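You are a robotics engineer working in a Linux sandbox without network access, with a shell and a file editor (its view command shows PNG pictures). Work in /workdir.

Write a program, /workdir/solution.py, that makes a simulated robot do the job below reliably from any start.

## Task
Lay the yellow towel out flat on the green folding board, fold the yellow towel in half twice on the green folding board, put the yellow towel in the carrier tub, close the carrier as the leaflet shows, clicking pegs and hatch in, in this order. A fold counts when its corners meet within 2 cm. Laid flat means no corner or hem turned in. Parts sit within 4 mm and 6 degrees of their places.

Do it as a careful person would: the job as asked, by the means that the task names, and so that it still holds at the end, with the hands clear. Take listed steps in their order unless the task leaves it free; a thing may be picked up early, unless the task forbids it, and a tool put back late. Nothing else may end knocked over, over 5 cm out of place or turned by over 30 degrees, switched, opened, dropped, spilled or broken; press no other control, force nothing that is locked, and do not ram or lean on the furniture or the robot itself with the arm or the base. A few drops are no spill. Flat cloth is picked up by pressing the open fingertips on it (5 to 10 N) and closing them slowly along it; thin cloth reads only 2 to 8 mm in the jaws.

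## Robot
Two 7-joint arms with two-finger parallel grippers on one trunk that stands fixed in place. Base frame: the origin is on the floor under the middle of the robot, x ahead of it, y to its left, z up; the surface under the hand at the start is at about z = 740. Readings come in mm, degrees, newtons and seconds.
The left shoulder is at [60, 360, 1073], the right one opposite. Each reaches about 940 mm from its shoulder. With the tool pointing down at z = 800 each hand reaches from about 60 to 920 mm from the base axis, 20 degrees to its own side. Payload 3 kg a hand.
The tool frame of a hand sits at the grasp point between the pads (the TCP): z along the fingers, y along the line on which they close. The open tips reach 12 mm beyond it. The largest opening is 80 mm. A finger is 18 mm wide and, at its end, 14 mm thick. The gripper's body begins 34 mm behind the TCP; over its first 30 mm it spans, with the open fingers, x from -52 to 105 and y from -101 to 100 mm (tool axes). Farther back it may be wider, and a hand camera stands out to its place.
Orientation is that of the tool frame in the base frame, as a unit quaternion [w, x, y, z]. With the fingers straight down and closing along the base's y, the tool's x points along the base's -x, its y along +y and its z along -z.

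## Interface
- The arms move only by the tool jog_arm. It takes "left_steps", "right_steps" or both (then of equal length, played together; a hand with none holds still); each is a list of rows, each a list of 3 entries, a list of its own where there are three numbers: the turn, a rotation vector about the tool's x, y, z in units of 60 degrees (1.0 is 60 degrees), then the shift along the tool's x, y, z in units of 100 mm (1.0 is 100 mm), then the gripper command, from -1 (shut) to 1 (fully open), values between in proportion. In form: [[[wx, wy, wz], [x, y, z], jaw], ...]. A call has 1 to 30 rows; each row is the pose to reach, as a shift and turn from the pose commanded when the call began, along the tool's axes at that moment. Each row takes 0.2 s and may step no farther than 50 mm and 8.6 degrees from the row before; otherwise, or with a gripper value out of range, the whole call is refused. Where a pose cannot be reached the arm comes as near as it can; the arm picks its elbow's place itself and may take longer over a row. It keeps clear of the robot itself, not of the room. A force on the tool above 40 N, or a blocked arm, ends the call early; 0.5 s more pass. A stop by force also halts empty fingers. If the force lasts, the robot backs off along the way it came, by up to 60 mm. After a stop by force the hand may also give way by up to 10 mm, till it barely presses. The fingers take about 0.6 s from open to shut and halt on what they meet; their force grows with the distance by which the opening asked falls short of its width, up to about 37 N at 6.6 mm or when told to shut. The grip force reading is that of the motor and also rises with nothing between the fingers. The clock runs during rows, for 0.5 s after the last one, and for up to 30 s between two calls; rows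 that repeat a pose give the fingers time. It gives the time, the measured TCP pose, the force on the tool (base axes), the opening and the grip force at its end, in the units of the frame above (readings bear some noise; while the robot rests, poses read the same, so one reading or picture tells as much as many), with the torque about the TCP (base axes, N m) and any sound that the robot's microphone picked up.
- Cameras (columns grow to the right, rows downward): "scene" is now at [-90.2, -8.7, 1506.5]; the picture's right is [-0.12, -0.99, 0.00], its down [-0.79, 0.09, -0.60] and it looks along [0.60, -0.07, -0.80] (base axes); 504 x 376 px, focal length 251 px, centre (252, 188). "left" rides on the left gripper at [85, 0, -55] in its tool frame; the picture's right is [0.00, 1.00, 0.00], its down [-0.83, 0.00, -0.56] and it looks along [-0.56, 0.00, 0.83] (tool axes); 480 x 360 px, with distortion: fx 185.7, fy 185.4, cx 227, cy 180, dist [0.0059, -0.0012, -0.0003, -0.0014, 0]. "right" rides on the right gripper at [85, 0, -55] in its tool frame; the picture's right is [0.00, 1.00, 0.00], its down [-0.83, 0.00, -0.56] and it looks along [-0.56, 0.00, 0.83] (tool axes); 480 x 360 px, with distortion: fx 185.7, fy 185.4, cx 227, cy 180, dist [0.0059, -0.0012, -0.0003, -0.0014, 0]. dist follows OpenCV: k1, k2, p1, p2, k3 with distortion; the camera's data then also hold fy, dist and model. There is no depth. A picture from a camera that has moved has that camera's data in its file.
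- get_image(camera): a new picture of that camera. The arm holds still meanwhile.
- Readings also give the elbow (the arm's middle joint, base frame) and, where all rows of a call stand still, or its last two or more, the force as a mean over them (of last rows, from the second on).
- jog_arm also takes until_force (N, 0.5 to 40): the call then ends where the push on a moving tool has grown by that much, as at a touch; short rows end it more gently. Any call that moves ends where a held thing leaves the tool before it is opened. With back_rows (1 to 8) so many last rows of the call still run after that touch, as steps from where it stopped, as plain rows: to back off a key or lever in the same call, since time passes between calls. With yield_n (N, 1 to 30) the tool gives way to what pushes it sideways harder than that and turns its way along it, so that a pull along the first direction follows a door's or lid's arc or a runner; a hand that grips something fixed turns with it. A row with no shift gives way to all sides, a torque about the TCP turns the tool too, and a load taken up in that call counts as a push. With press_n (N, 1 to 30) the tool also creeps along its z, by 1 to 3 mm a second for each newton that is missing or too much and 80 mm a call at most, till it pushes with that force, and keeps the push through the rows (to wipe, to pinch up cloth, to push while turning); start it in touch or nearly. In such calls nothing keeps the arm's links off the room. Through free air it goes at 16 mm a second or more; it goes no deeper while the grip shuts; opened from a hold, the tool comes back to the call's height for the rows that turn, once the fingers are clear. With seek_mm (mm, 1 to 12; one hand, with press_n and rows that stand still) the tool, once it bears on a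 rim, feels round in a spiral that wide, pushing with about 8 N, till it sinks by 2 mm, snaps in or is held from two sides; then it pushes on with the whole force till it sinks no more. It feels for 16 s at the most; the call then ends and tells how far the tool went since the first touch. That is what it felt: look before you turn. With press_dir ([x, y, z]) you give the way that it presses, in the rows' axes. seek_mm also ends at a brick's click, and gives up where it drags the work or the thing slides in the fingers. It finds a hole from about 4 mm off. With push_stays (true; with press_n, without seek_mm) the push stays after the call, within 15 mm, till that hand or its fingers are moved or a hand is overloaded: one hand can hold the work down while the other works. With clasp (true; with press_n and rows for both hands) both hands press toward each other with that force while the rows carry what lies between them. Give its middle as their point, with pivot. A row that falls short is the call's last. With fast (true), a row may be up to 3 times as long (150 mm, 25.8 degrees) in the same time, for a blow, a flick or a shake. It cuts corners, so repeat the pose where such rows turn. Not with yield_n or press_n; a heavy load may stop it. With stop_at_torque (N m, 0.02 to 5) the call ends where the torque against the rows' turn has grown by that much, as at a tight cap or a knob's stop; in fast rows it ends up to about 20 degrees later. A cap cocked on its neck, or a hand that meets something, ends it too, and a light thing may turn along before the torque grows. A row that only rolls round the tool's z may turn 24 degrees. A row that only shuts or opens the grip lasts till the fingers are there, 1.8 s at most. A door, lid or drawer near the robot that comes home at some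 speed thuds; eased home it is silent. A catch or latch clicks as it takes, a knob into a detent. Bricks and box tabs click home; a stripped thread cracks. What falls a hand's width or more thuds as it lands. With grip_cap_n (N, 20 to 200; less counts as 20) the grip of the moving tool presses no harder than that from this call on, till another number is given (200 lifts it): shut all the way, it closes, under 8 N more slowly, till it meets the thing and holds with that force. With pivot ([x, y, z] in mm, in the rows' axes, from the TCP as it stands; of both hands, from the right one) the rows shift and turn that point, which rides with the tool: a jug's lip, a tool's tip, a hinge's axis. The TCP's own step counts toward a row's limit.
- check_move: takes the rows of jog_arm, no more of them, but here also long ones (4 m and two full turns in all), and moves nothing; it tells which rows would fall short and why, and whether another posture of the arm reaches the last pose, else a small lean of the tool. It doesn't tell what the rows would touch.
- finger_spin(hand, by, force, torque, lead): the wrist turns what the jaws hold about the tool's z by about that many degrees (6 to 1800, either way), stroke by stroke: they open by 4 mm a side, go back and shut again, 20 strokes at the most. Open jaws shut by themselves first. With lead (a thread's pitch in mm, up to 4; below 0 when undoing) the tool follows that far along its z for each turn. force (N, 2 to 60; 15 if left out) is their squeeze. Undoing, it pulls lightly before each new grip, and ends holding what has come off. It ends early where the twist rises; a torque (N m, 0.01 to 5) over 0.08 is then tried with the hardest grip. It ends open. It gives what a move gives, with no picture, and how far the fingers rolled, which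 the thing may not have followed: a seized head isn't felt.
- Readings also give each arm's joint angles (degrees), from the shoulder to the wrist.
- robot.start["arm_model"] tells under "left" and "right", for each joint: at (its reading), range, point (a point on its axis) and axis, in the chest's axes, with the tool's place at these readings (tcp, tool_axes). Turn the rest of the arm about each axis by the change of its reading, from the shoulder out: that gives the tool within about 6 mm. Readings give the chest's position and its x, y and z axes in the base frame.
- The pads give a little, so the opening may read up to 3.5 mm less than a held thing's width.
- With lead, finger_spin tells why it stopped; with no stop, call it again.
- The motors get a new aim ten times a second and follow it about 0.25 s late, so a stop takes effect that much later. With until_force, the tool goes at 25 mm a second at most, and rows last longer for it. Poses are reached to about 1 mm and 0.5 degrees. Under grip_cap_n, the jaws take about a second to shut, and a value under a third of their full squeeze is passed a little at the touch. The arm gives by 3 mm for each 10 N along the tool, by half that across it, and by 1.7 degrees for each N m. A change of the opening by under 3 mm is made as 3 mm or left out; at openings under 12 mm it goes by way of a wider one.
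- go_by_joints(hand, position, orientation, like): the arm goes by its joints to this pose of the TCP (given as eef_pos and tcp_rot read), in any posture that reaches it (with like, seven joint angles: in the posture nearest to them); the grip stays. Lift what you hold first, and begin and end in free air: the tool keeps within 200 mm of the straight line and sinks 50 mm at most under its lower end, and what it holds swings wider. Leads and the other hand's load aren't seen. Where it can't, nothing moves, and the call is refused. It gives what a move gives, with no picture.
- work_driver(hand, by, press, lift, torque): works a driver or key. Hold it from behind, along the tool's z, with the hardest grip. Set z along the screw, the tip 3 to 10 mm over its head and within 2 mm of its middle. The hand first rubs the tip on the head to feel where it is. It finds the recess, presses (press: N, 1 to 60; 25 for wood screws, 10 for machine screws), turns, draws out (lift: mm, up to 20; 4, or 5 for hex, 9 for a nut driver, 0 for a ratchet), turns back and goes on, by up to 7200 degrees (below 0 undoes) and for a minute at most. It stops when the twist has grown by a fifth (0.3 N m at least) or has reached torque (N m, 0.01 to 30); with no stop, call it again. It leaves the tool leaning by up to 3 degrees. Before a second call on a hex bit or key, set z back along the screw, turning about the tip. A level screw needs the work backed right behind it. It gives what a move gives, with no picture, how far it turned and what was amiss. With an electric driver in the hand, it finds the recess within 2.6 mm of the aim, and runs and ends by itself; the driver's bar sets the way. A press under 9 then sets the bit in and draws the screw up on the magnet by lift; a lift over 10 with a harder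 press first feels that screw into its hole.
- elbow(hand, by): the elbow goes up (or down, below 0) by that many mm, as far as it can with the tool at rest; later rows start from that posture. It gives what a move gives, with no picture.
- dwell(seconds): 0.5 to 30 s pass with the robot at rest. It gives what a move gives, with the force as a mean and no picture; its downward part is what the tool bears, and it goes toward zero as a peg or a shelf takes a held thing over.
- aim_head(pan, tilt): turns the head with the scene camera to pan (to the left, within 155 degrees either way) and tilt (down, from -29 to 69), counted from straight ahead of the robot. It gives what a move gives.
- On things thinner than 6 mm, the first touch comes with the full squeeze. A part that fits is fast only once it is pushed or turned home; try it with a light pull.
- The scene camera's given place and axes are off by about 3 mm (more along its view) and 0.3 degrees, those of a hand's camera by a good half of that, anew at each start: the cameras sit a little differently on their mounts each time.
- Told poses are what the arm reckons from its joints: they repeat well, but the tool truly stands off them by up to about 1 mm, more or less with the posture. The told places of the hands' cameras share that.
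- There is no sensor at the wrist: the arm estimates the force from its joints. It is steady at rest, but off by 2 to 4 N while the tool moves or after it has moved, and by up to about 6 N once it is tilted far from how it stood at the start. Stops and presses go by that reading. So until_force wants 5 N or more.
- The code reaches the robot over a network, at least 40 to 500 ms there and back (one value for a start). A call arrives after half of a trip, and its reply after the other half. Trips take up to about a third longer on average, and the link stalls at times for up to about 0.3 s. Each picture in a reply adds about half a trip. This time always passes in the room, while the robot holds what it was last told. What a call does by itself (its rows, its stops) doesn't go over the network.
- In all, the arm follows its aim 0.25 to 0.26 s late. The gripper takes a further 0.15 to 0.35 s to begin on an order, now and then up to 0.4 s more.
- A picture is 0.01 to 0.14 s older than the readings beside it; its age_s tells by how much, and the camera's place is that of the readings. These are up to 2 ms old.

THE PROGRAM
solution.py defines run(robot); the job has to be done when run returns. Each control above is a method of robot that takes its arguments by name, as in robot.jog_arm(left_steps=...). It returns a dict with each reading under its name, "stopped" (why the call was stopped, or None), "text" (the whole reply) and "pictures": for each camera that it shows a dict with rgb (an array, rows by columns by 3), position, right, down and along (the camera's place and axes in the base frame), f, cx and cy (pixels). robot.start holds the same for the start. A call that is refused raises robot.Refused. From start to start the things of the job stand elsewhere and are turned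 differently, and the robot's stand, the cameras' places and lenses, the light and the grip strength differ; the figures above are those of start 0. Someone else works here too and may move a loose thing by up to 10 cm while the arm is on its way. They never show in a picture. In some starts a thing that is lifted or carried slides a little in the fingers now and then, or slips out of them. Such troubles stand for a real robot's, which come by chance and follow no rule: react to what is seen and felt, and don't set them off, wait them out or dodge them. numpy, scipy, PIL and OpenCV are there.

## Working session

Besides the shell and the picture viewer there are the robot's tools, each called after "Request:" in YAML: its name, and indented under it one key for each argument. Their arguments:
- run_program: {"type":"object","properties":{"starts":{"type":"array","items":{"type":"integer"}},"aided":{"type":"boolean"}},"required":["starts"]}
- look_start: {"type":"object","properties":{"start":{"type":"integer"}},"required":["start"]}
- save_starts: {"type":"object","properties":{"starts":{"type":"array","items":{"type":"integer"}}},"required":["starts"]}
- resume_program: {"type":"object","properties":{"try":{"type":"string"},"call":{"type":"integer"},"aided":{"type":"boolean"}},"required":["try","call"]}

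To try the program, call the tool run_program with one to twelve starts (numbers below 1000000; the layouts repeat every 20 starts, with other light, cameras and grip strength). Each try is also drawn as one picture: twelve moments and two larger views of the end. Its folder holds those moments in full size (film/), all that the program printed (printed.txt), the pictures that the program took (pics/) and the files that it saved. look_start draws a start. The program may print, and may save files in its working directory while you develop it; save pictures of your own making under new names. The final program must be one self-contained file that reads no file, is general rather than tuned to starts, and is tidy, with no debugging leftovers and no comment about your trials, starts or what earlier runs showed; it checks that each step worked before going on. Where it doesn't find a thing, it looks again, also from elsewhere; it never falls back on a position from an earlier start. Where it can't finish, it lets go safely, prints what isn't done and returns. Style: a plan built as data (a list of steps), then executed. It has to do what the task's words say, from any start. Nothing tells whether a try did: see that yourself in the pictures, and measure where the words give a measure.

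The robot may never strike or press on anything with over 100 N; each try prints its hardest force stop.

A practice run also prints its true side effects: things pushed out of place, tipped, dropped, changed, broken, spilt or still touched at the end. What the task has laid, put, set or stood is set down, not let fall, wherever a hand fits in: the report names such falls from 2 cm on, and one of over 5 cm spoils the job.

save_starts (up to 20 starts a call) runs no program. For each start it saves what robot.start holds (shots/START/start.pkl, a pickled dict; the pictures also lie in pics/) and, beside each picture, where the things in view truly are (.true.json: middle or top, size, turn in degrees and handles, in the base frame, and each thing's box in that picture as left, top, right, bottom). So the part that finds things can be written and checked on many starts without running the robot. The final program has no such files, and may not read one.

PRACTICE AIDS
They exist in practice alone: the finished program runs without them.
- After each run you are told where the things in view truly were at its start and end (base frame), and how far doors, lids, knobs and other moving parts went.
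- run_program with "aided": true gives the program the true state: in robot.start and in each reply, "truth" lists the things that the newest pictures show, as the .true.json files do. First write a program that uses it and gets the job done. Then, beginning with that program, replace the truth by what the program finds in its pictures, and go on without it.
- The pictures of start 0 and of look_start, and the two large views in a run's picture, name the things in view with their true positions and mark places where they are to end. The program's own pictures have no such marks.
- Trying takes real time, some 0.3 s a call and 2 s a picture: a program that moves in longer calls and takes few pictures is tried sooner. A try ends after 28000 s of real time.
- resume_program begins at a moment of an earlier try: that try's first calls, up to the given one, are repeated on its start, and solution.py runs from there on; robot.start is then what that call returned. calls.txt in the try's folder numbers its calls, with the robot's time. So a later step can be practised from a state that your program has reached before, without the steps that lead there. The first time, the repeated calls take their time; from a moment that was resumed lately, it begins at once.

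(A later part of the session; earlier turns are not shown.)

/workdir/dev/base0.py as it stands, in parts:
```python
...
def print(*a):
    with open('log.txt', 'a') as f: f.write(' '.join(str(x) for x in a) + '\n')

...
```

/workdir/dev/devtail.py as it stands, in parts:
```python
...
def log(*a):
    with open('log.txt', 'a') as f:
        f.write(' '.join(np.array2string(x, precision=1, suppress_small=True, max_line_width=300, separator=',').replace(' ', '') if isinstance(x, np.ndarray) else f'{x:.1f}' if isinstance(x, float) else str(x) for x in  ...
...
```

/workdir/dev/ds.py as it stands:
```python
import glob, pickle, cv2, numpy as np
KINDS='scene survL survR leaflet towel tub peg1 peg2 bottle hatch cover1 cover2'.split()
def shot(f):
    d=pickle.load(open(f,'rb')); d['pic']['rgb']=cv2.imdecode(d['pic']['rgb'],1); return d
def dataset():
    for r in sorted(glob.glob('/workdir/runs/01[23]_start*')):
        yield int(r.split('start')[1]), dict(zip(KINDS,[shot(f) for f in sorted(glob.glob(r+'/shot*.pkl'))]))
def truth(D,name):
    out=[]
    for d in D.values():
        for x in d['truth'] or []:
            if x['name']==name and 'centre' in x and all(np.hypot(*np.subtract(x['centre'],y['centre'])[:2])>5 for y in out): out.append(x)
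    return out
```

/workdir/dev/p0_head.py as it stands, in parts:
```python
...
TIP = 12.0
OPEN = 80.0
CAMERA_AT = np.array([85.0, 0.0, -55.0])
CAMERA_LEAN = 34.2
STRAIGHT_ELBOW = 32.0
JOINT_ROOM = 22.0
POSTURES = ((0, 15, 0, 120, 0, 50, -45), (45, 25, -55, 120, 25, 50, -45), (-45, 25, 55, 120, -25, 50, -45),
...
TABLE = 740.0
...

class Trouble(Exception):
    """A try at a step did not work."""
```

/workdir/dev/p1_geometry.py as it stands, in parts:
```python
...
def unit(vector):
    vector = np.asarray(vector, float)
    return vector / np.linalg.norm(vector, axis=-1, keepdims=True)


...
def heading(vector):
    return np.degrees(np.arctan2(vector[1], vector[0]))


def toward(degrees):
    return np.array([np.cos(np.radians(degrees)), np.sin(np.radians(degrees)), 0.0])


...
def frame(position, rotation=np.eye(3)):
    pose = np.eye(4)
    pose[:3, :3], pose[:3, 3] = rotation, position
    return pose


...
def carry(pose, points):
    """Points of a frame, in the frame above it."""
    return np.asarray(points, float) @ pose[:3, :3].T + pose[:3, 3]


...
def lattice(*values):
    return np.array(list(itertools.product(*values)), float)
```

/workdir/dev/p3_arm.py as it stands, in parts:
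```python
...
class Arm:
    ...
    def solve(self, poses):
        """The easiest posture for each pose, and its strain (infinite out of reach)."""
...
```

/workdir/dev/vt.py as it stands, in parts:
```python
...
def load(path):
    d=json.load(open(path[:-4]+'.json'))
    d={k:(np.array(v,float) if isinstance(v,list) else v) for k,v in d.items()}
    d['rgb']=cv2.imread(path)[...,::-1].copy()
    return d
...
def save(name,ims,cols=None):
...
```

View /workdir/v/a.png

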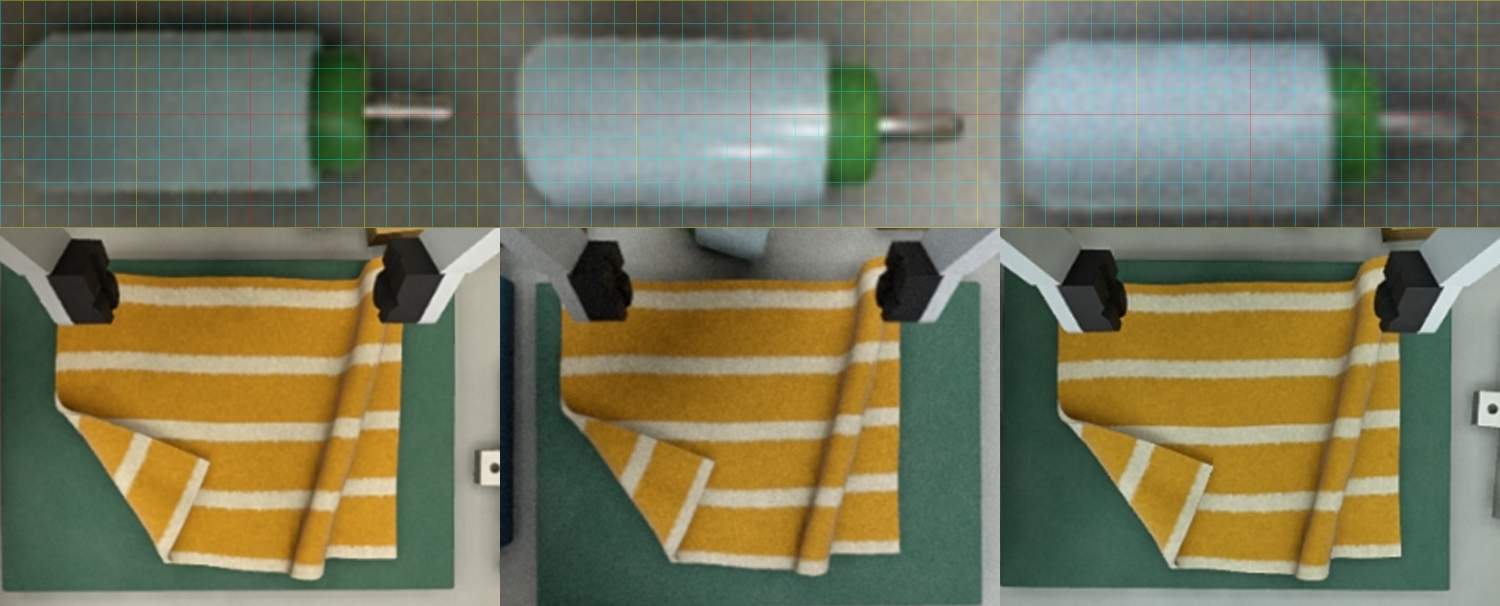

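```bash
cd /workdir/dev
cat > p2_camera.py <<'E'
# ---------------------------------------------------------------- pictures

class Picture:
    """One picture with its camera, white-balanced, and with the hand's own parts masked."""

    def __init__(self, raw, white=None, hand=None, opening=OPEN):
        self.position = np.array(raw['position'], float)
        self.axes = unit([raw['right'], raw['down'], raw['along']])
        self.lens = np.array([[raw['f'], 0, raw['cx']], [0, raw.get('fy', raw['f']), raw['cy']], [0, 0, 1]], float)
        self.distortion = np.array(raw.get('dist', np.zeros(5)), float)
        self.hand, self.opening = hand, opening
        self.rgb = np.asarray(raw['rgb'], np.float32) + 4
        self.seen = np.ones(self.rgb.shape[:2], bool)
        self.white = self.table_tint() if white is None else white
        self.rgb /= self.white.astype(np.float32)
        self.light = self.rgb.mean(2)
        soft = np.log(cv2.GaussianBlur(self.rgb, (0, 0), 0.7))
        self.chroma = np.dstack([soft[..., 0] - soft[..., 1], soft[..., 2] - soft[..., 1]])

    def project(self, points):
        local = (np.asarray(points, float) - self.position) @ self.axes.T
        x, y = np.moveaxis(np.clip(local[..., :2] / np.maximum(local[..., 2:], 1), -3, 3), -1, 0)
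        k1, k2, p1, p2, _ = self.distortion
        square = x * x + y * y
        radial = 1 + square * (k1 + square * k2)
        bent = np.stack([x * radial + 2 * p1 * x * y + p2 * (square + 2 * x * x),
                         y * radial + 2 * p2 * x * y + p1 * (square + 2 * y * y)], -1)
        return bent * np.diag(self.lens)[:2] + self.lens[:2, 2]

    def rays(self, pixels):
        flat = cv2.undistortPoints(np.asarray(pixels, float).reshape(-1, 1, 2), self.lens, self.distortion)[:, 0]
        return flat @ self.axes[:2] + self.axes[2]

    def on_level(self, pixels, z):
        rays = self.rays(pixels)
        return self.position + rays * (z - self.position[2]) / np.minimum(rays[:, 2:], -1e-3)

    def sample(self, layer, points):
        """A layer's values at a two-dimensional array of points; NaN where they are not seen."""
        pixels = self.project(points).astype(np.float32)
        return cv2.remap(np.where(self.seen, layer, np.nan).astype(np.float32), pixels[..., 0], pixels[..., 1],
                         cv2.INTER_LINEAR, borderValue=np.nan)

    def table_tint(self):
        """The colour cast, from the grey table."""
        spots = lattice(np.arange(300, 860, 8), np.arange(-560, 560, 8), [TABLE])[None]
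        colours = np.stack([self.sample(self.rgb[..., band], spots)[0] for band in range(3)], 1)
        colours = colours[(colours.min(1) > 50) & (colours.max(1) < 256)]
        tints, tint = np.log(colours / colours[:, 1:2]), np.zeros(3)
        for radius in (0.45, 0.25, 0.12, 0.07):
            near = tints[np.linalg.norm(tints - tint, axis=1) < radius]
            tint = np.median(near, 0) if len(near) else tint
        return np.exp(tint)

    def colour(self, name):
        """How fully each pixel has one of the things' colours: 0 for grey and other hues, about 1 for it."""
        sample = np.array(COLOURS[name])
        along = self.chroma @ sample / (sample @ sample)
        across = np.abs(self.chroma @ [-sample[1], sample[0]]) / (sample @ sample)
        return np.where(across < 0.1 + 0.28 * along, along, 0).clip(0, None)

    def mix(self, *weights):
        return self.rgb @ np.array(weights, np.float32)

    def cover_up(self, points, grow):
        """The pixels within the outline of some points."""
        mask = np.zeros(self.seen.shape, np.uint8)
        cv2.fillConvexPoly(mask, cv2.convexHull(self.project(points).round().astype(np.int32)), 1)
        return cv2.dilate(mask, np.ones((2 * grow + 1,) * 2, np.uint8)) > 0

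    def mask_hand(self):
        half = self.opening / 2
        parts = [lattice([-20, 20], [-102, 102], [-34, -50])]
        for side in (-1, 1):
            parts.append(lattice([-9, 9], side * (half + np.array([0, 14])), [-6, TIP]))
            parts.append(np.vstack([lattice([-10, 10], side * (half + np.array([6, 15])), [-3]),
                                    lattice([-12, 12], side * (half + np.array([8, 27])), [-24, -34])]))
        for part in parts:
            self.seen &= ~self.cover_up(carry(self.hand, part), 3)

    def place_by_pads(self):
        """Where in the tool frame the camera sits, by the two black finger pads; None if they are unclear."""
        system, target = np.zeros((3, 3)), np.zeros(3)
        for side in (-1, 1):
            pad = np.array(PAD_MIDDLE) * [1, side, 1] + [0, side * self.opening / 2, 0]
            u, v = self.project(carry(self.hand, pad)).round().astype(int)
            patch = self.light[v - 36:v + 37, u - 30:u + 31]
            black = np.median(patch[30:43, 24:37])
            _, labels = cv2.connectedComponents((patch < black + 22).astype(np.uint8))
            blob = cv2.morphologyEx((labels == labels[36, 30]).astype(np.uint8), cv2.MORPH_CLOSE, np.ones((7, 7)))
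            rim = cv2.dilate(blob, np.ones((7, 7))) > cv2.dilate(blob, np.ones((5, 5)))
            if not 900 < blob.sum() < 1500 or np.percentile(patch[rim], 10) < black + 32:
                return None
            around = cv2.blur(patch * rim, (13, 13)) / np.maximum(cv2.blur(rim.astype(np.float32), (13, 13)), 1e-3)
            weight = np.clip((around - patch) / np.maximum(around - black, 1), 0, 1) * cv2.dilate(blob, np.ones((5, 5)))
            moments = cv2.moments(np.maximum(weight, cv2.erode(blob, np.ones((5, 5)))).astype(np.float32))
            middle = [u - 30 + moments['m10'] / moments['m00'], v - 36 + moments['m01'] / moments['m00']]
            ray = unit(self.rays(middle)[0] @ self.hand[:3, :3])
            system += np.eye(3) - np.outer(ray, ray)
            target += pad - ray * (ray @ pad)
        return np.linalg.solve(system, target)

    def blobs(self, mask, z, least, most):
        """Patches of a mask laid on a level, within a range of areas: middle, heading, area; largest first."""
        count, labels = cv2.connectedComponents((mask & self.seen).astype(np.uint8))
        found = []
        for label in 1 + np.flatnonzero(np.bincount(labels.ravel(), minlength=count)[1:] >= 4):
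            points = self.on_level(np.argwhere(labels == label)[:, ::-1], z)
            sizes = np.abs((points - self.position) @ self.axes[2]) ** 3 / self.lens[0, 0] ** 2 / (self.position[2] - z)
            middle = np.average(points, 0, sizes)
            if least < sizes.sum() < most and 230 < middle[0] < 1150 and abs(middle[1]) < 750:
                axis = np.linalg.eigh(np.cov(points[:, :2].T, aweights=sizes))[1][:, 1]
                found.append((middle, heading(axis), sizes.sum()))
        return sorted(found, key=lambda blob: -blob[2])


def rectangle(half_x, half_y, z, pitch, middle=(0, 0), corner=0.0, outward=1):
    """Points along a rectangle's sides, each with its normal: rows of x, y, z, nx, ny, nz."""
    rows = []
    for normal, depth, half in ((X, half_x, half_y), (-X, half_x, half_y), (Y, half_y, half_x), (-Y, half_y, half_x)):
        count = max(int(2 * (half - corner) / pitch), 1)
        for along in ((np.arange(count) + 0.5) / count * 2 - 1) * max(half - corner, 0):
            rows.append([*(normal * depth + np.cross(Z, normal) * along + [*middle, z]), *(outward * normal)])
    return np.array(rows)


def circle(x, radius, z, count, outward=1):
    normals = np.array([toward(angle) for angle in np.arange(count) * 360 / count])
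    return np.hstack([normals * radius + [x, 0, z], outward * normals])


def fit_edges(picture, layer, edges, pose, reaches, free=(0, 1, 5), skyline=False):
    """Move a pose till the model's edges lie where the layer falls most steeply along their normals.

    free picks from the shifts along and the turns about the base's axes; skyline leaves out edges whose
    wall faces the camera. Gives the pose and the share of the edges in view that agree with it.
    """
    agree = 0.0
    for reach in reaches:
        points, normals = carry(pose, edges[:, :3]), edges[:, 3:] @ pose[:3, :3].T
        sight = points - picture.position
        pixel = np.median(sight @ picture.axes[2]) / picture.lens[0, 0]
        steps = np.arange(-reach - pixel, reach + 1.2 * pixel, pixel / 3)
        profiles = picture.sample(layer, points[:, None] + steps[None, :, None] * normals[:, None])
        used = np.isfinite(profiles).all(1)
        if skyline:
            used &= (unit(sight) * normals).sum(1) > -0.05
        if used.sum() < max(8, len(edges) / 10):
            return pose, 0.0
        points, normals, sight = points[used], normals[used], sight[used]
        fall = profiles[used, :-4] - profiles[used, 4:]
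        strength = fall.max(1)
        near = np.abs(np.arange(fall.shape[1]) - fall.argmax(1)[:, None]) <= 6
        peak = np.clip(fall - strength[:, None] / 2, 0, None) * near + 1e-9
        offsets = peak @ steps[2:-2] / peak.sum(1)
        weights = np.clip(strength / max(np.percentile(strength, 70), 1e-6), 0.02, 1)
        lean = normals - np.outer((normals * sight).sum(1) / (sight @ pose[:3, 2]), pose[:3, 2])
        effect = np.hstack([lean, np.cross(points - pose[:3, 3], lean) / 100])[:, list(free)]
        change, miss = np.zeros(len(free)), offsets
        for width in np.geomspace(reach, 0.6 * pixel, 6):
            trust = weights / (1 + (miss / width) ** 2) ** 2
            change = np.linalg.solve(effect.T * trust @ effect + 0.02 * np.eye(len(free)), effect.T * trust @ offsets)
            miss = offsets - effect @ change
        twist = np.zeros(6)
        twist[list(free)] = change
        pose = frame(pose[:3, 3] + twist[:3], Rotation.from_rotvec(twist[3:] / 100).as_matrix() @ pose[:3, :3])
        agree = float(np.mean((np.abs(miss) < pixel) & (weights > 0.25)))
    return pose, agree


def fit_shape(picture, mask, profile, place, guesses, steps):
    """Fit a turned body, given as (z, radius) along its axis, to a soft mask.

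    place makes its pose from some numbers, which are tried from each guess. Gives the pose and the overlap.
    """
    ring = np.array([toward(angle) for angle in range(0, 360, 18)])
    rings = np.array([ring * radius + z * Z for z, radius in profile])
    pixels = np.vstack([picture.project(carry(place(guess), rings)).reshape(-1, 2) for guess in guesses])
    slack = 4 + 0.15 * np.ptp(pixels, axis=0).max()
    low = np.clip(pixels.min(0) - slack, 0, None).astype(int)
    high = np.minimum(pixels.max(0) + slack, mask.shape[::-1]).astype(int)
    if (high - low).min() < 6:
        return place(guesses[0]), 0.0
    window = np.s_[low[1]:high[1], low[0]:high[0]]
    seen = picture.seen[window]
    observed = (mask[window] * seen).astype(np.float32)
    zoom = int(np.clip(200 / (high - low).max(), 2, 6))

    def draw(numbers):
        outline = ((picture.project(carry(place(numbers), rings)) - low + 0.5) * zoom - 0.5) * 16
        canvas = np.zeros(np.array(seen.shape) * zoom, np.uint8)
        for pair in zip(outline, outline[1:]):
            cv2.fillConvexPoly(canvas, cv2.convexHull(np.vstack(pair).astype(np.int32)), 255, shift=4)
        return cv2.resize(canvas, seen.shape[::-1], interpolation=cv2.INTER_AREA).astype(np.float32) / 255

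    def misfit(numbers):
        return float((np.abs(draw(numbers) - observed) ** 2)[seen].sum())

    def descend(numbers, scale, rounds):
        simplex = np.vstack([numbers, numbers + np.diag(steps) * scale])
        result = minimize(misfit, numbers, method='Nelder-Mead', options={'initial_simplex': simplex, 'maxfev': rounds})
        return result.fun, result.x

    starts = sorted((np.array(guess, float) for guess in guesses), key=misfit)[:4]
    _, best = min((descend(start, 1, 45) for start in starts), key=lambda result: result[0])
    _, best = descend(best, 0.3, 90)
    drawn = draw(best)
    if (drawn * seen).sum() < 0.3 * drawn.sum():
        return place(best), 0.0
    return place(best), float(np.minimum(drawn, observed)[seen].sum() / max(np.maximum(drawn, observed)[seen].sum(), 1))


E
python3 - <<'E'
s=open('/workdir/dev/p0_head.py').read()
s=s.replace("CAMERA_LEAN = 34.2\n","CAMERA_LEAN = 34.2\nPAD_MIDDLE = (0.0, 5.0, 3.0)\n")
s=s.replace("\n\nclass Trouble","""
# Colours as log(red / green), log(blue / green) under white light.
COLOURS = {'red': (1.0, -0.7), 'blue': (-0.62, 0.33), 'lime': (-0.66, -0.72), 'green': (-0.39, -0.13),
           'wood': (0.2, -0.42), 'yellow': (0.28, -1.2), 'pale': (-0.115, 0.07)}


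class Trouble""")
open('/workdir/dev/p0_head.py','w').write(s)
E
cat >> ds.py <<'E'
def hand_pose(d):
    import k
    h=d['cam']; r=d['reading']; w,x,y,z=r[h+'_tcp_rot']
    return k.frame(r[h+'_eef_pos'],k.Rotation.from_quat([x,y,z,w]).as_matrix()), r[h+'_opening']
E
cat p0_head.py p1_geometry.py p2_camera.py p3_arm.py > k.py; cat > t3.py <<'E'
from ds import *; from k import *; from vt import save
np.set_printoptions(precision=2,suppress=True,linewidth=200)
M=[];ims=[]
for n,D in dataset():
    for h in HANDS:
        o=[]
        for k,d in D.items():
            if d['cam']!=h: continue
            p=Picture(d['pic'],None,*hand_pose(d)); c=p.place_by_pads()
            if c is not None: o.append(c-CAMERA_AT)
            if n in(21,132) and k=='survL': p.mask_hand(); ims.append((d['pic']['rgb']*np.where(p.seen,1,.6)[...,None]).astype(np.uint8)[::-1,::-1][:160])
        o=np.array(o); 
        if len(o): M.append(np.median(o,0)); print(n,h[0],len(o),'/',sum(d['cam']==h for d in D.values()),np.median(o,0),o.std(0),'told',carry(np.linalg.inv(p.hand),p.position)-CAMERA_AT)
        else: print(n,h,'none')
print(np.mean(M,0),np.std(M,0))
for f in ('016_right','020_right'):
    import vt
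    r=vt.load('/workdir/runs/009_start15/pics/'+f+'.png'); R=np.column_stack([r['along']*-0.562+r['down']*-0.827,r['right'],r['along']*0.827+r['down']*-0.562])
    p=Picture(r,None,frame(r['position']-R@CAMERA_AT,R),0 if '16' in f else 20); p.mask_hand(); ims.append((r['rgb']*np.where(p.seen,1,.6)[...,None]).astype(np.uint8)[::-1,::-1][:160])
save('a',[cv2.resize(i,None,fx=1.4,fy=1.4) for i in ims],2)
E
python3 t3.py
```

```text
21 l 2 / 4 [-2.74 -1.16  4.14] [0.09 0.01 0.1 ] told [-0.35  0.72  0.07]
21 r 5 / 7 [ 1.82  0.88 -1.17] [0.32 0.2  0.27] told [-0.34  0.36  0.02]
28 l 5 / 7 [-1.11 -0.02  1.75] [0.11 0.15 0.16] told [0.77 0.44 1.26]
28 r 3 / 4 [ 0.24 -0.49 -3.13] [0.6  0.05 0.06] told [ 0.56 -0.72  0.44]
107 l 5 / 7 [-2.5  -1.    5.08] [0.08 0.15 0.07] told [ 0.3   0.89 -0.1 ]
107 r 4 / 4 [-3.06  0.45  3.94] [0.03 0.18 0.08] told [0.46 0.45 0.41]
132 l 4 / 7 [1.3  1.57 1.07] [1.5  0.32 0.24] told [-1.11  0.16 -0.14]
132 r 4 / 4 [-1.67  1.48  1.13] [0.12 0.04 0.15] told [-0.18  0.45  0.07]
153 l 1 / 5 [-2.9  -0.05  0.86] [0. 0. 0.] told [-0.64  0.22 -0.05]
153 r 6 / 6 [ 1.2  -1.19 -0.37] [0.21 0.2  0.19] told [ 0.23 -0.71  0.18]
175 l 3 / 6 [-2.3  -0.77  3.3 ] [0.02 0.11 0.1 ] told [ 0.65 -0.17  0.2 ]
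175 r 5 / 5 [ 0.81  1.23 -0.06] [0.19 0.19 0.17] told [0.47 0.65 0.34]
198 l 4 / 7 [-0.8   0.12  3.15] [0.79 0.36 0.4 ] told [-0.35 -0.69 -0.13]
198 r 3 / 4 [ 2.25 -0.19 -2.92] [0.07 0.1  0.11] told [-0.73 -0.02  0.18]
219 l 3 / 4 [ 0.45  2.09 -0.3 ] [0.08 0.15 0.07] told [0.74 0.11 0.08]
219 r 6 / 7 [-0.04  0.35  2.03] [0.52 0.41 0.69] told [ 0.2  -0.49  0.28]
23 l 3 / 5 [-1.05  0.87  2.52] [0.03 0.05 0.17] told [ 0.4  -0.54  0.32]
23 r 1 / 6 [-2.3   2.35  4.49] [0. 0. 0.] told [-0.24 -0.2   0.05]
44 l 3 / 5 [-0.92 -0.42 -0.06] [0.29 0.27 0.34] told [ 0.7  -1.02  0.34]
44 r 6 / 6 [ 1.    0.38 -0.55] [0.13 0.17 0.14] told [-0.36 -0.32  0.01]
65 l 4 / 7 [ 0.79 -0.31 -1.13] [0.05 0.32 0.07] told [ 0.98  0.2  -0.4 ]
65 r 4 / 4 [ 0.53  2.27 -0.91] [0.08 0.12 0.03] told [ 0.06 -0.62  0.44]
86 l 1 / 4 [ 0.96 -0.79  0.81] [0. 0. 0.] told [0.32 0.72 0.05]
86 r 6 / 7 [0.75 2.36 2.48] [0.22 0.17 0.39] told [0.39 0.78 0.53]
[-0.39  0.42  1.09] [1.59 1.12 2.21]
```

View /workdir/v/a.png

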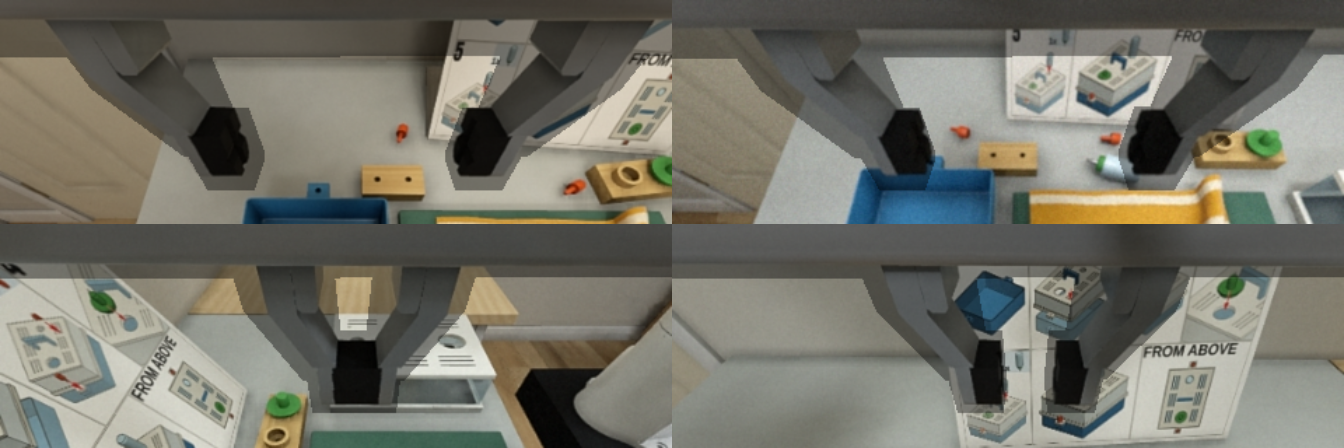

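```bash
cd /workdir; ls; ls dev; cat dev/p0_head.py dev/p1_geometry.py
```

```text
dev
pics
runs
shots
solution.py
start0
v
base0.py
d1.py
devtail.py
ds.py
e1.py
e2.py
e3.py
e4.py
e5.py
e6.py
e7.py
e8.py
e9.py
k.py
last.sh
m1.py
m2.py
m3.py
mont.py
p0_head.py
p1_geometry.py
p2_camera.py
p3_arm.py
p4_robot.py
t1.py
t2.py
t3.py
tl.sh
vt.py
"""Fold the towel twice, lay it in the tub and close the carrier as the leaflet shows.

Lengths are in mm, angles in degrees, forces in newtons; poses are 4 x 4 frames.
"""
import itertools

import cv2
import numpy as np
from scipy.optimize import least_squares, minimize
from scipy.spatial.transform import Rotation

X, Y, Z = np.eye(3)
LEFT, RIGHT = HANDS = ('left', 'right')
SIDE = {LEFT: 1, RIGHT: -1}
OTHER = {LEFT: RIGHT, RIGHT: LEFT}

# The robot.
TIP = 12.0
OPEN = 80.0
CAMERA_AT = np.array([85.0, 0.0, -55.0])
CAMERA_LEAN = 34.2
PAD_MIDDLE = (0.0, 5.0, 3.0)
STRAIGHT_ELBOW = 32.0
JOINT_ROOM = 22.0
POSTURES = ((0, 15, 0, 120, 0, 50, -45), (45, 25, -55, 120, 25, 50, -45), (-45, 25, 55, 120, -25, 50, -45),
            (-45, 10, 55, 155, 140, -10, -130), (25, 10, -45, 158, -125, -10, 90))
CRUISE = 900.0

# The things: each frame lies in the middle of the underside, with x along the table's depth once in place.
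TABLE = 740.0
BOARD_TOP = TABLE + 16
SHAPES = {
    'board': [((-150, -205, 0), (150, 205, 16))],
    'tub': [((-128, -98, 0), (128, 98, 62)), ((-159, -16, 38), (159, 16, 53))],
    'cover': [((-128, -98, 0), (128, 98, 70)), ((-132, -102, 0), (132, 102, 13)),
              ((-159, -16, 0), (159, 16, 8.5)), ((-7, -35, 70), (7, 35, 110))],
    'hatch': [((-26, -26, 0), (26, 26, 13)), ((-10, -10, 0), (10, 10, 28))],
    'peg': [((-10, -10, 17), (10, 10, 35)), ((-4, -4, 0), (4, 4, 17))],
    'bottle': [((-17, -17, 20), (17, 17, 92)), ((-4, -4, 0), (4, 4, 20))],
    'block': [((-32, -70, 0), (32, 70, 34))],
    'leaflet': [((0, -210, 0), (150, 210, 297))],
}

# Colours as log(red / green), log(blue / green) under white light.
COLOURS = {'red': (1.0, -0.7), 'blue': (-0.62, 0.33), 'lime': (-0.66, -0.72), 'green': (-0.39, -0.13),
           'wood': (0.2, -0.42), 'yellow': (0.28, -1.2), 'pale': (-0.115, 0.07)}


class Trouble(Exception):
    """A try at a step did not work."""


# ---------------------------------------------------------------- geometry

def unit(vector):
    vector = np.asarray(vector, float)
    return vector / np.linalg.norm(vector, axis=-1, keepdims=True)


def turn(axis, degrees):
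    return Rotation.from_rotvec(unit(axis) * np.radians(degrees)).as_matrix()


def heading(vector):
    return np.degrees(np.arctan2(vector[1], vector[0]))


def toward(degrees):
    return np.array([np.cos(np.radians(degrees)), np.sin(np.radians(degrees)), 0.0])


def wrap(degrees, period=360):
    return (degrees + period / 2) % period - period / 2


def at_height(point, z):
    return np.array([point[0], point[1], z], float)


def span(a, b):
    """Level distance between two points."""
    return float(np.hypot(a[0] - b[0], a[1] - b[1]))


def tool(yaw=0.0, pitch=0.0, roll=0.0):
    """Fingers down with the camera behind them, facing yaw; pitch points them forward."""
    return turn(Z, yaw) @ turn(Y, -pitch) @ turn(X, roll) @ np.diag([-1.0, 1.0, -1.0])


def frame(position, rotation=np.eye(3)):
    pose = np.eye(4)
    pose[:3, :3], pose[:3, 3] = rotation, position
    return pose


def level(x, y, z, yaw):
    return frame([x, y, z], turn(Z, yaw))


def shifted(pose, by):
    return frame(pose[:3, 3] + by, pose[:3, :3])


def backed(pose, distance):
    return shifted(pose, -distance * pose[:3, 2])


def carry(pose, points):
    """Points of a frame, in the frame above it."""
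    return np.asarray(points, float) @ pose[:3, :3].T + pose[:3, 3]


def angle_between(a, b):
    return np.degrees(Rotation.from_matrix(a[:3, :3].T @ b[:3, :3]).magnitude())


def blend(a, b, share):
    swing = Rotation.from_matrix(a[:3, :3].T @ b[:3, :3]).as_rotvec()
    return frame(a[:3, 3] + (b[:3, 3] - a[:3, 3]) * share,
                 a[:3, :3] @ Rotation.from_rotvec(swing * share).as_matrix())


def lattice(*values):
    return np.array(list(itertools.product(*values)), float)
```

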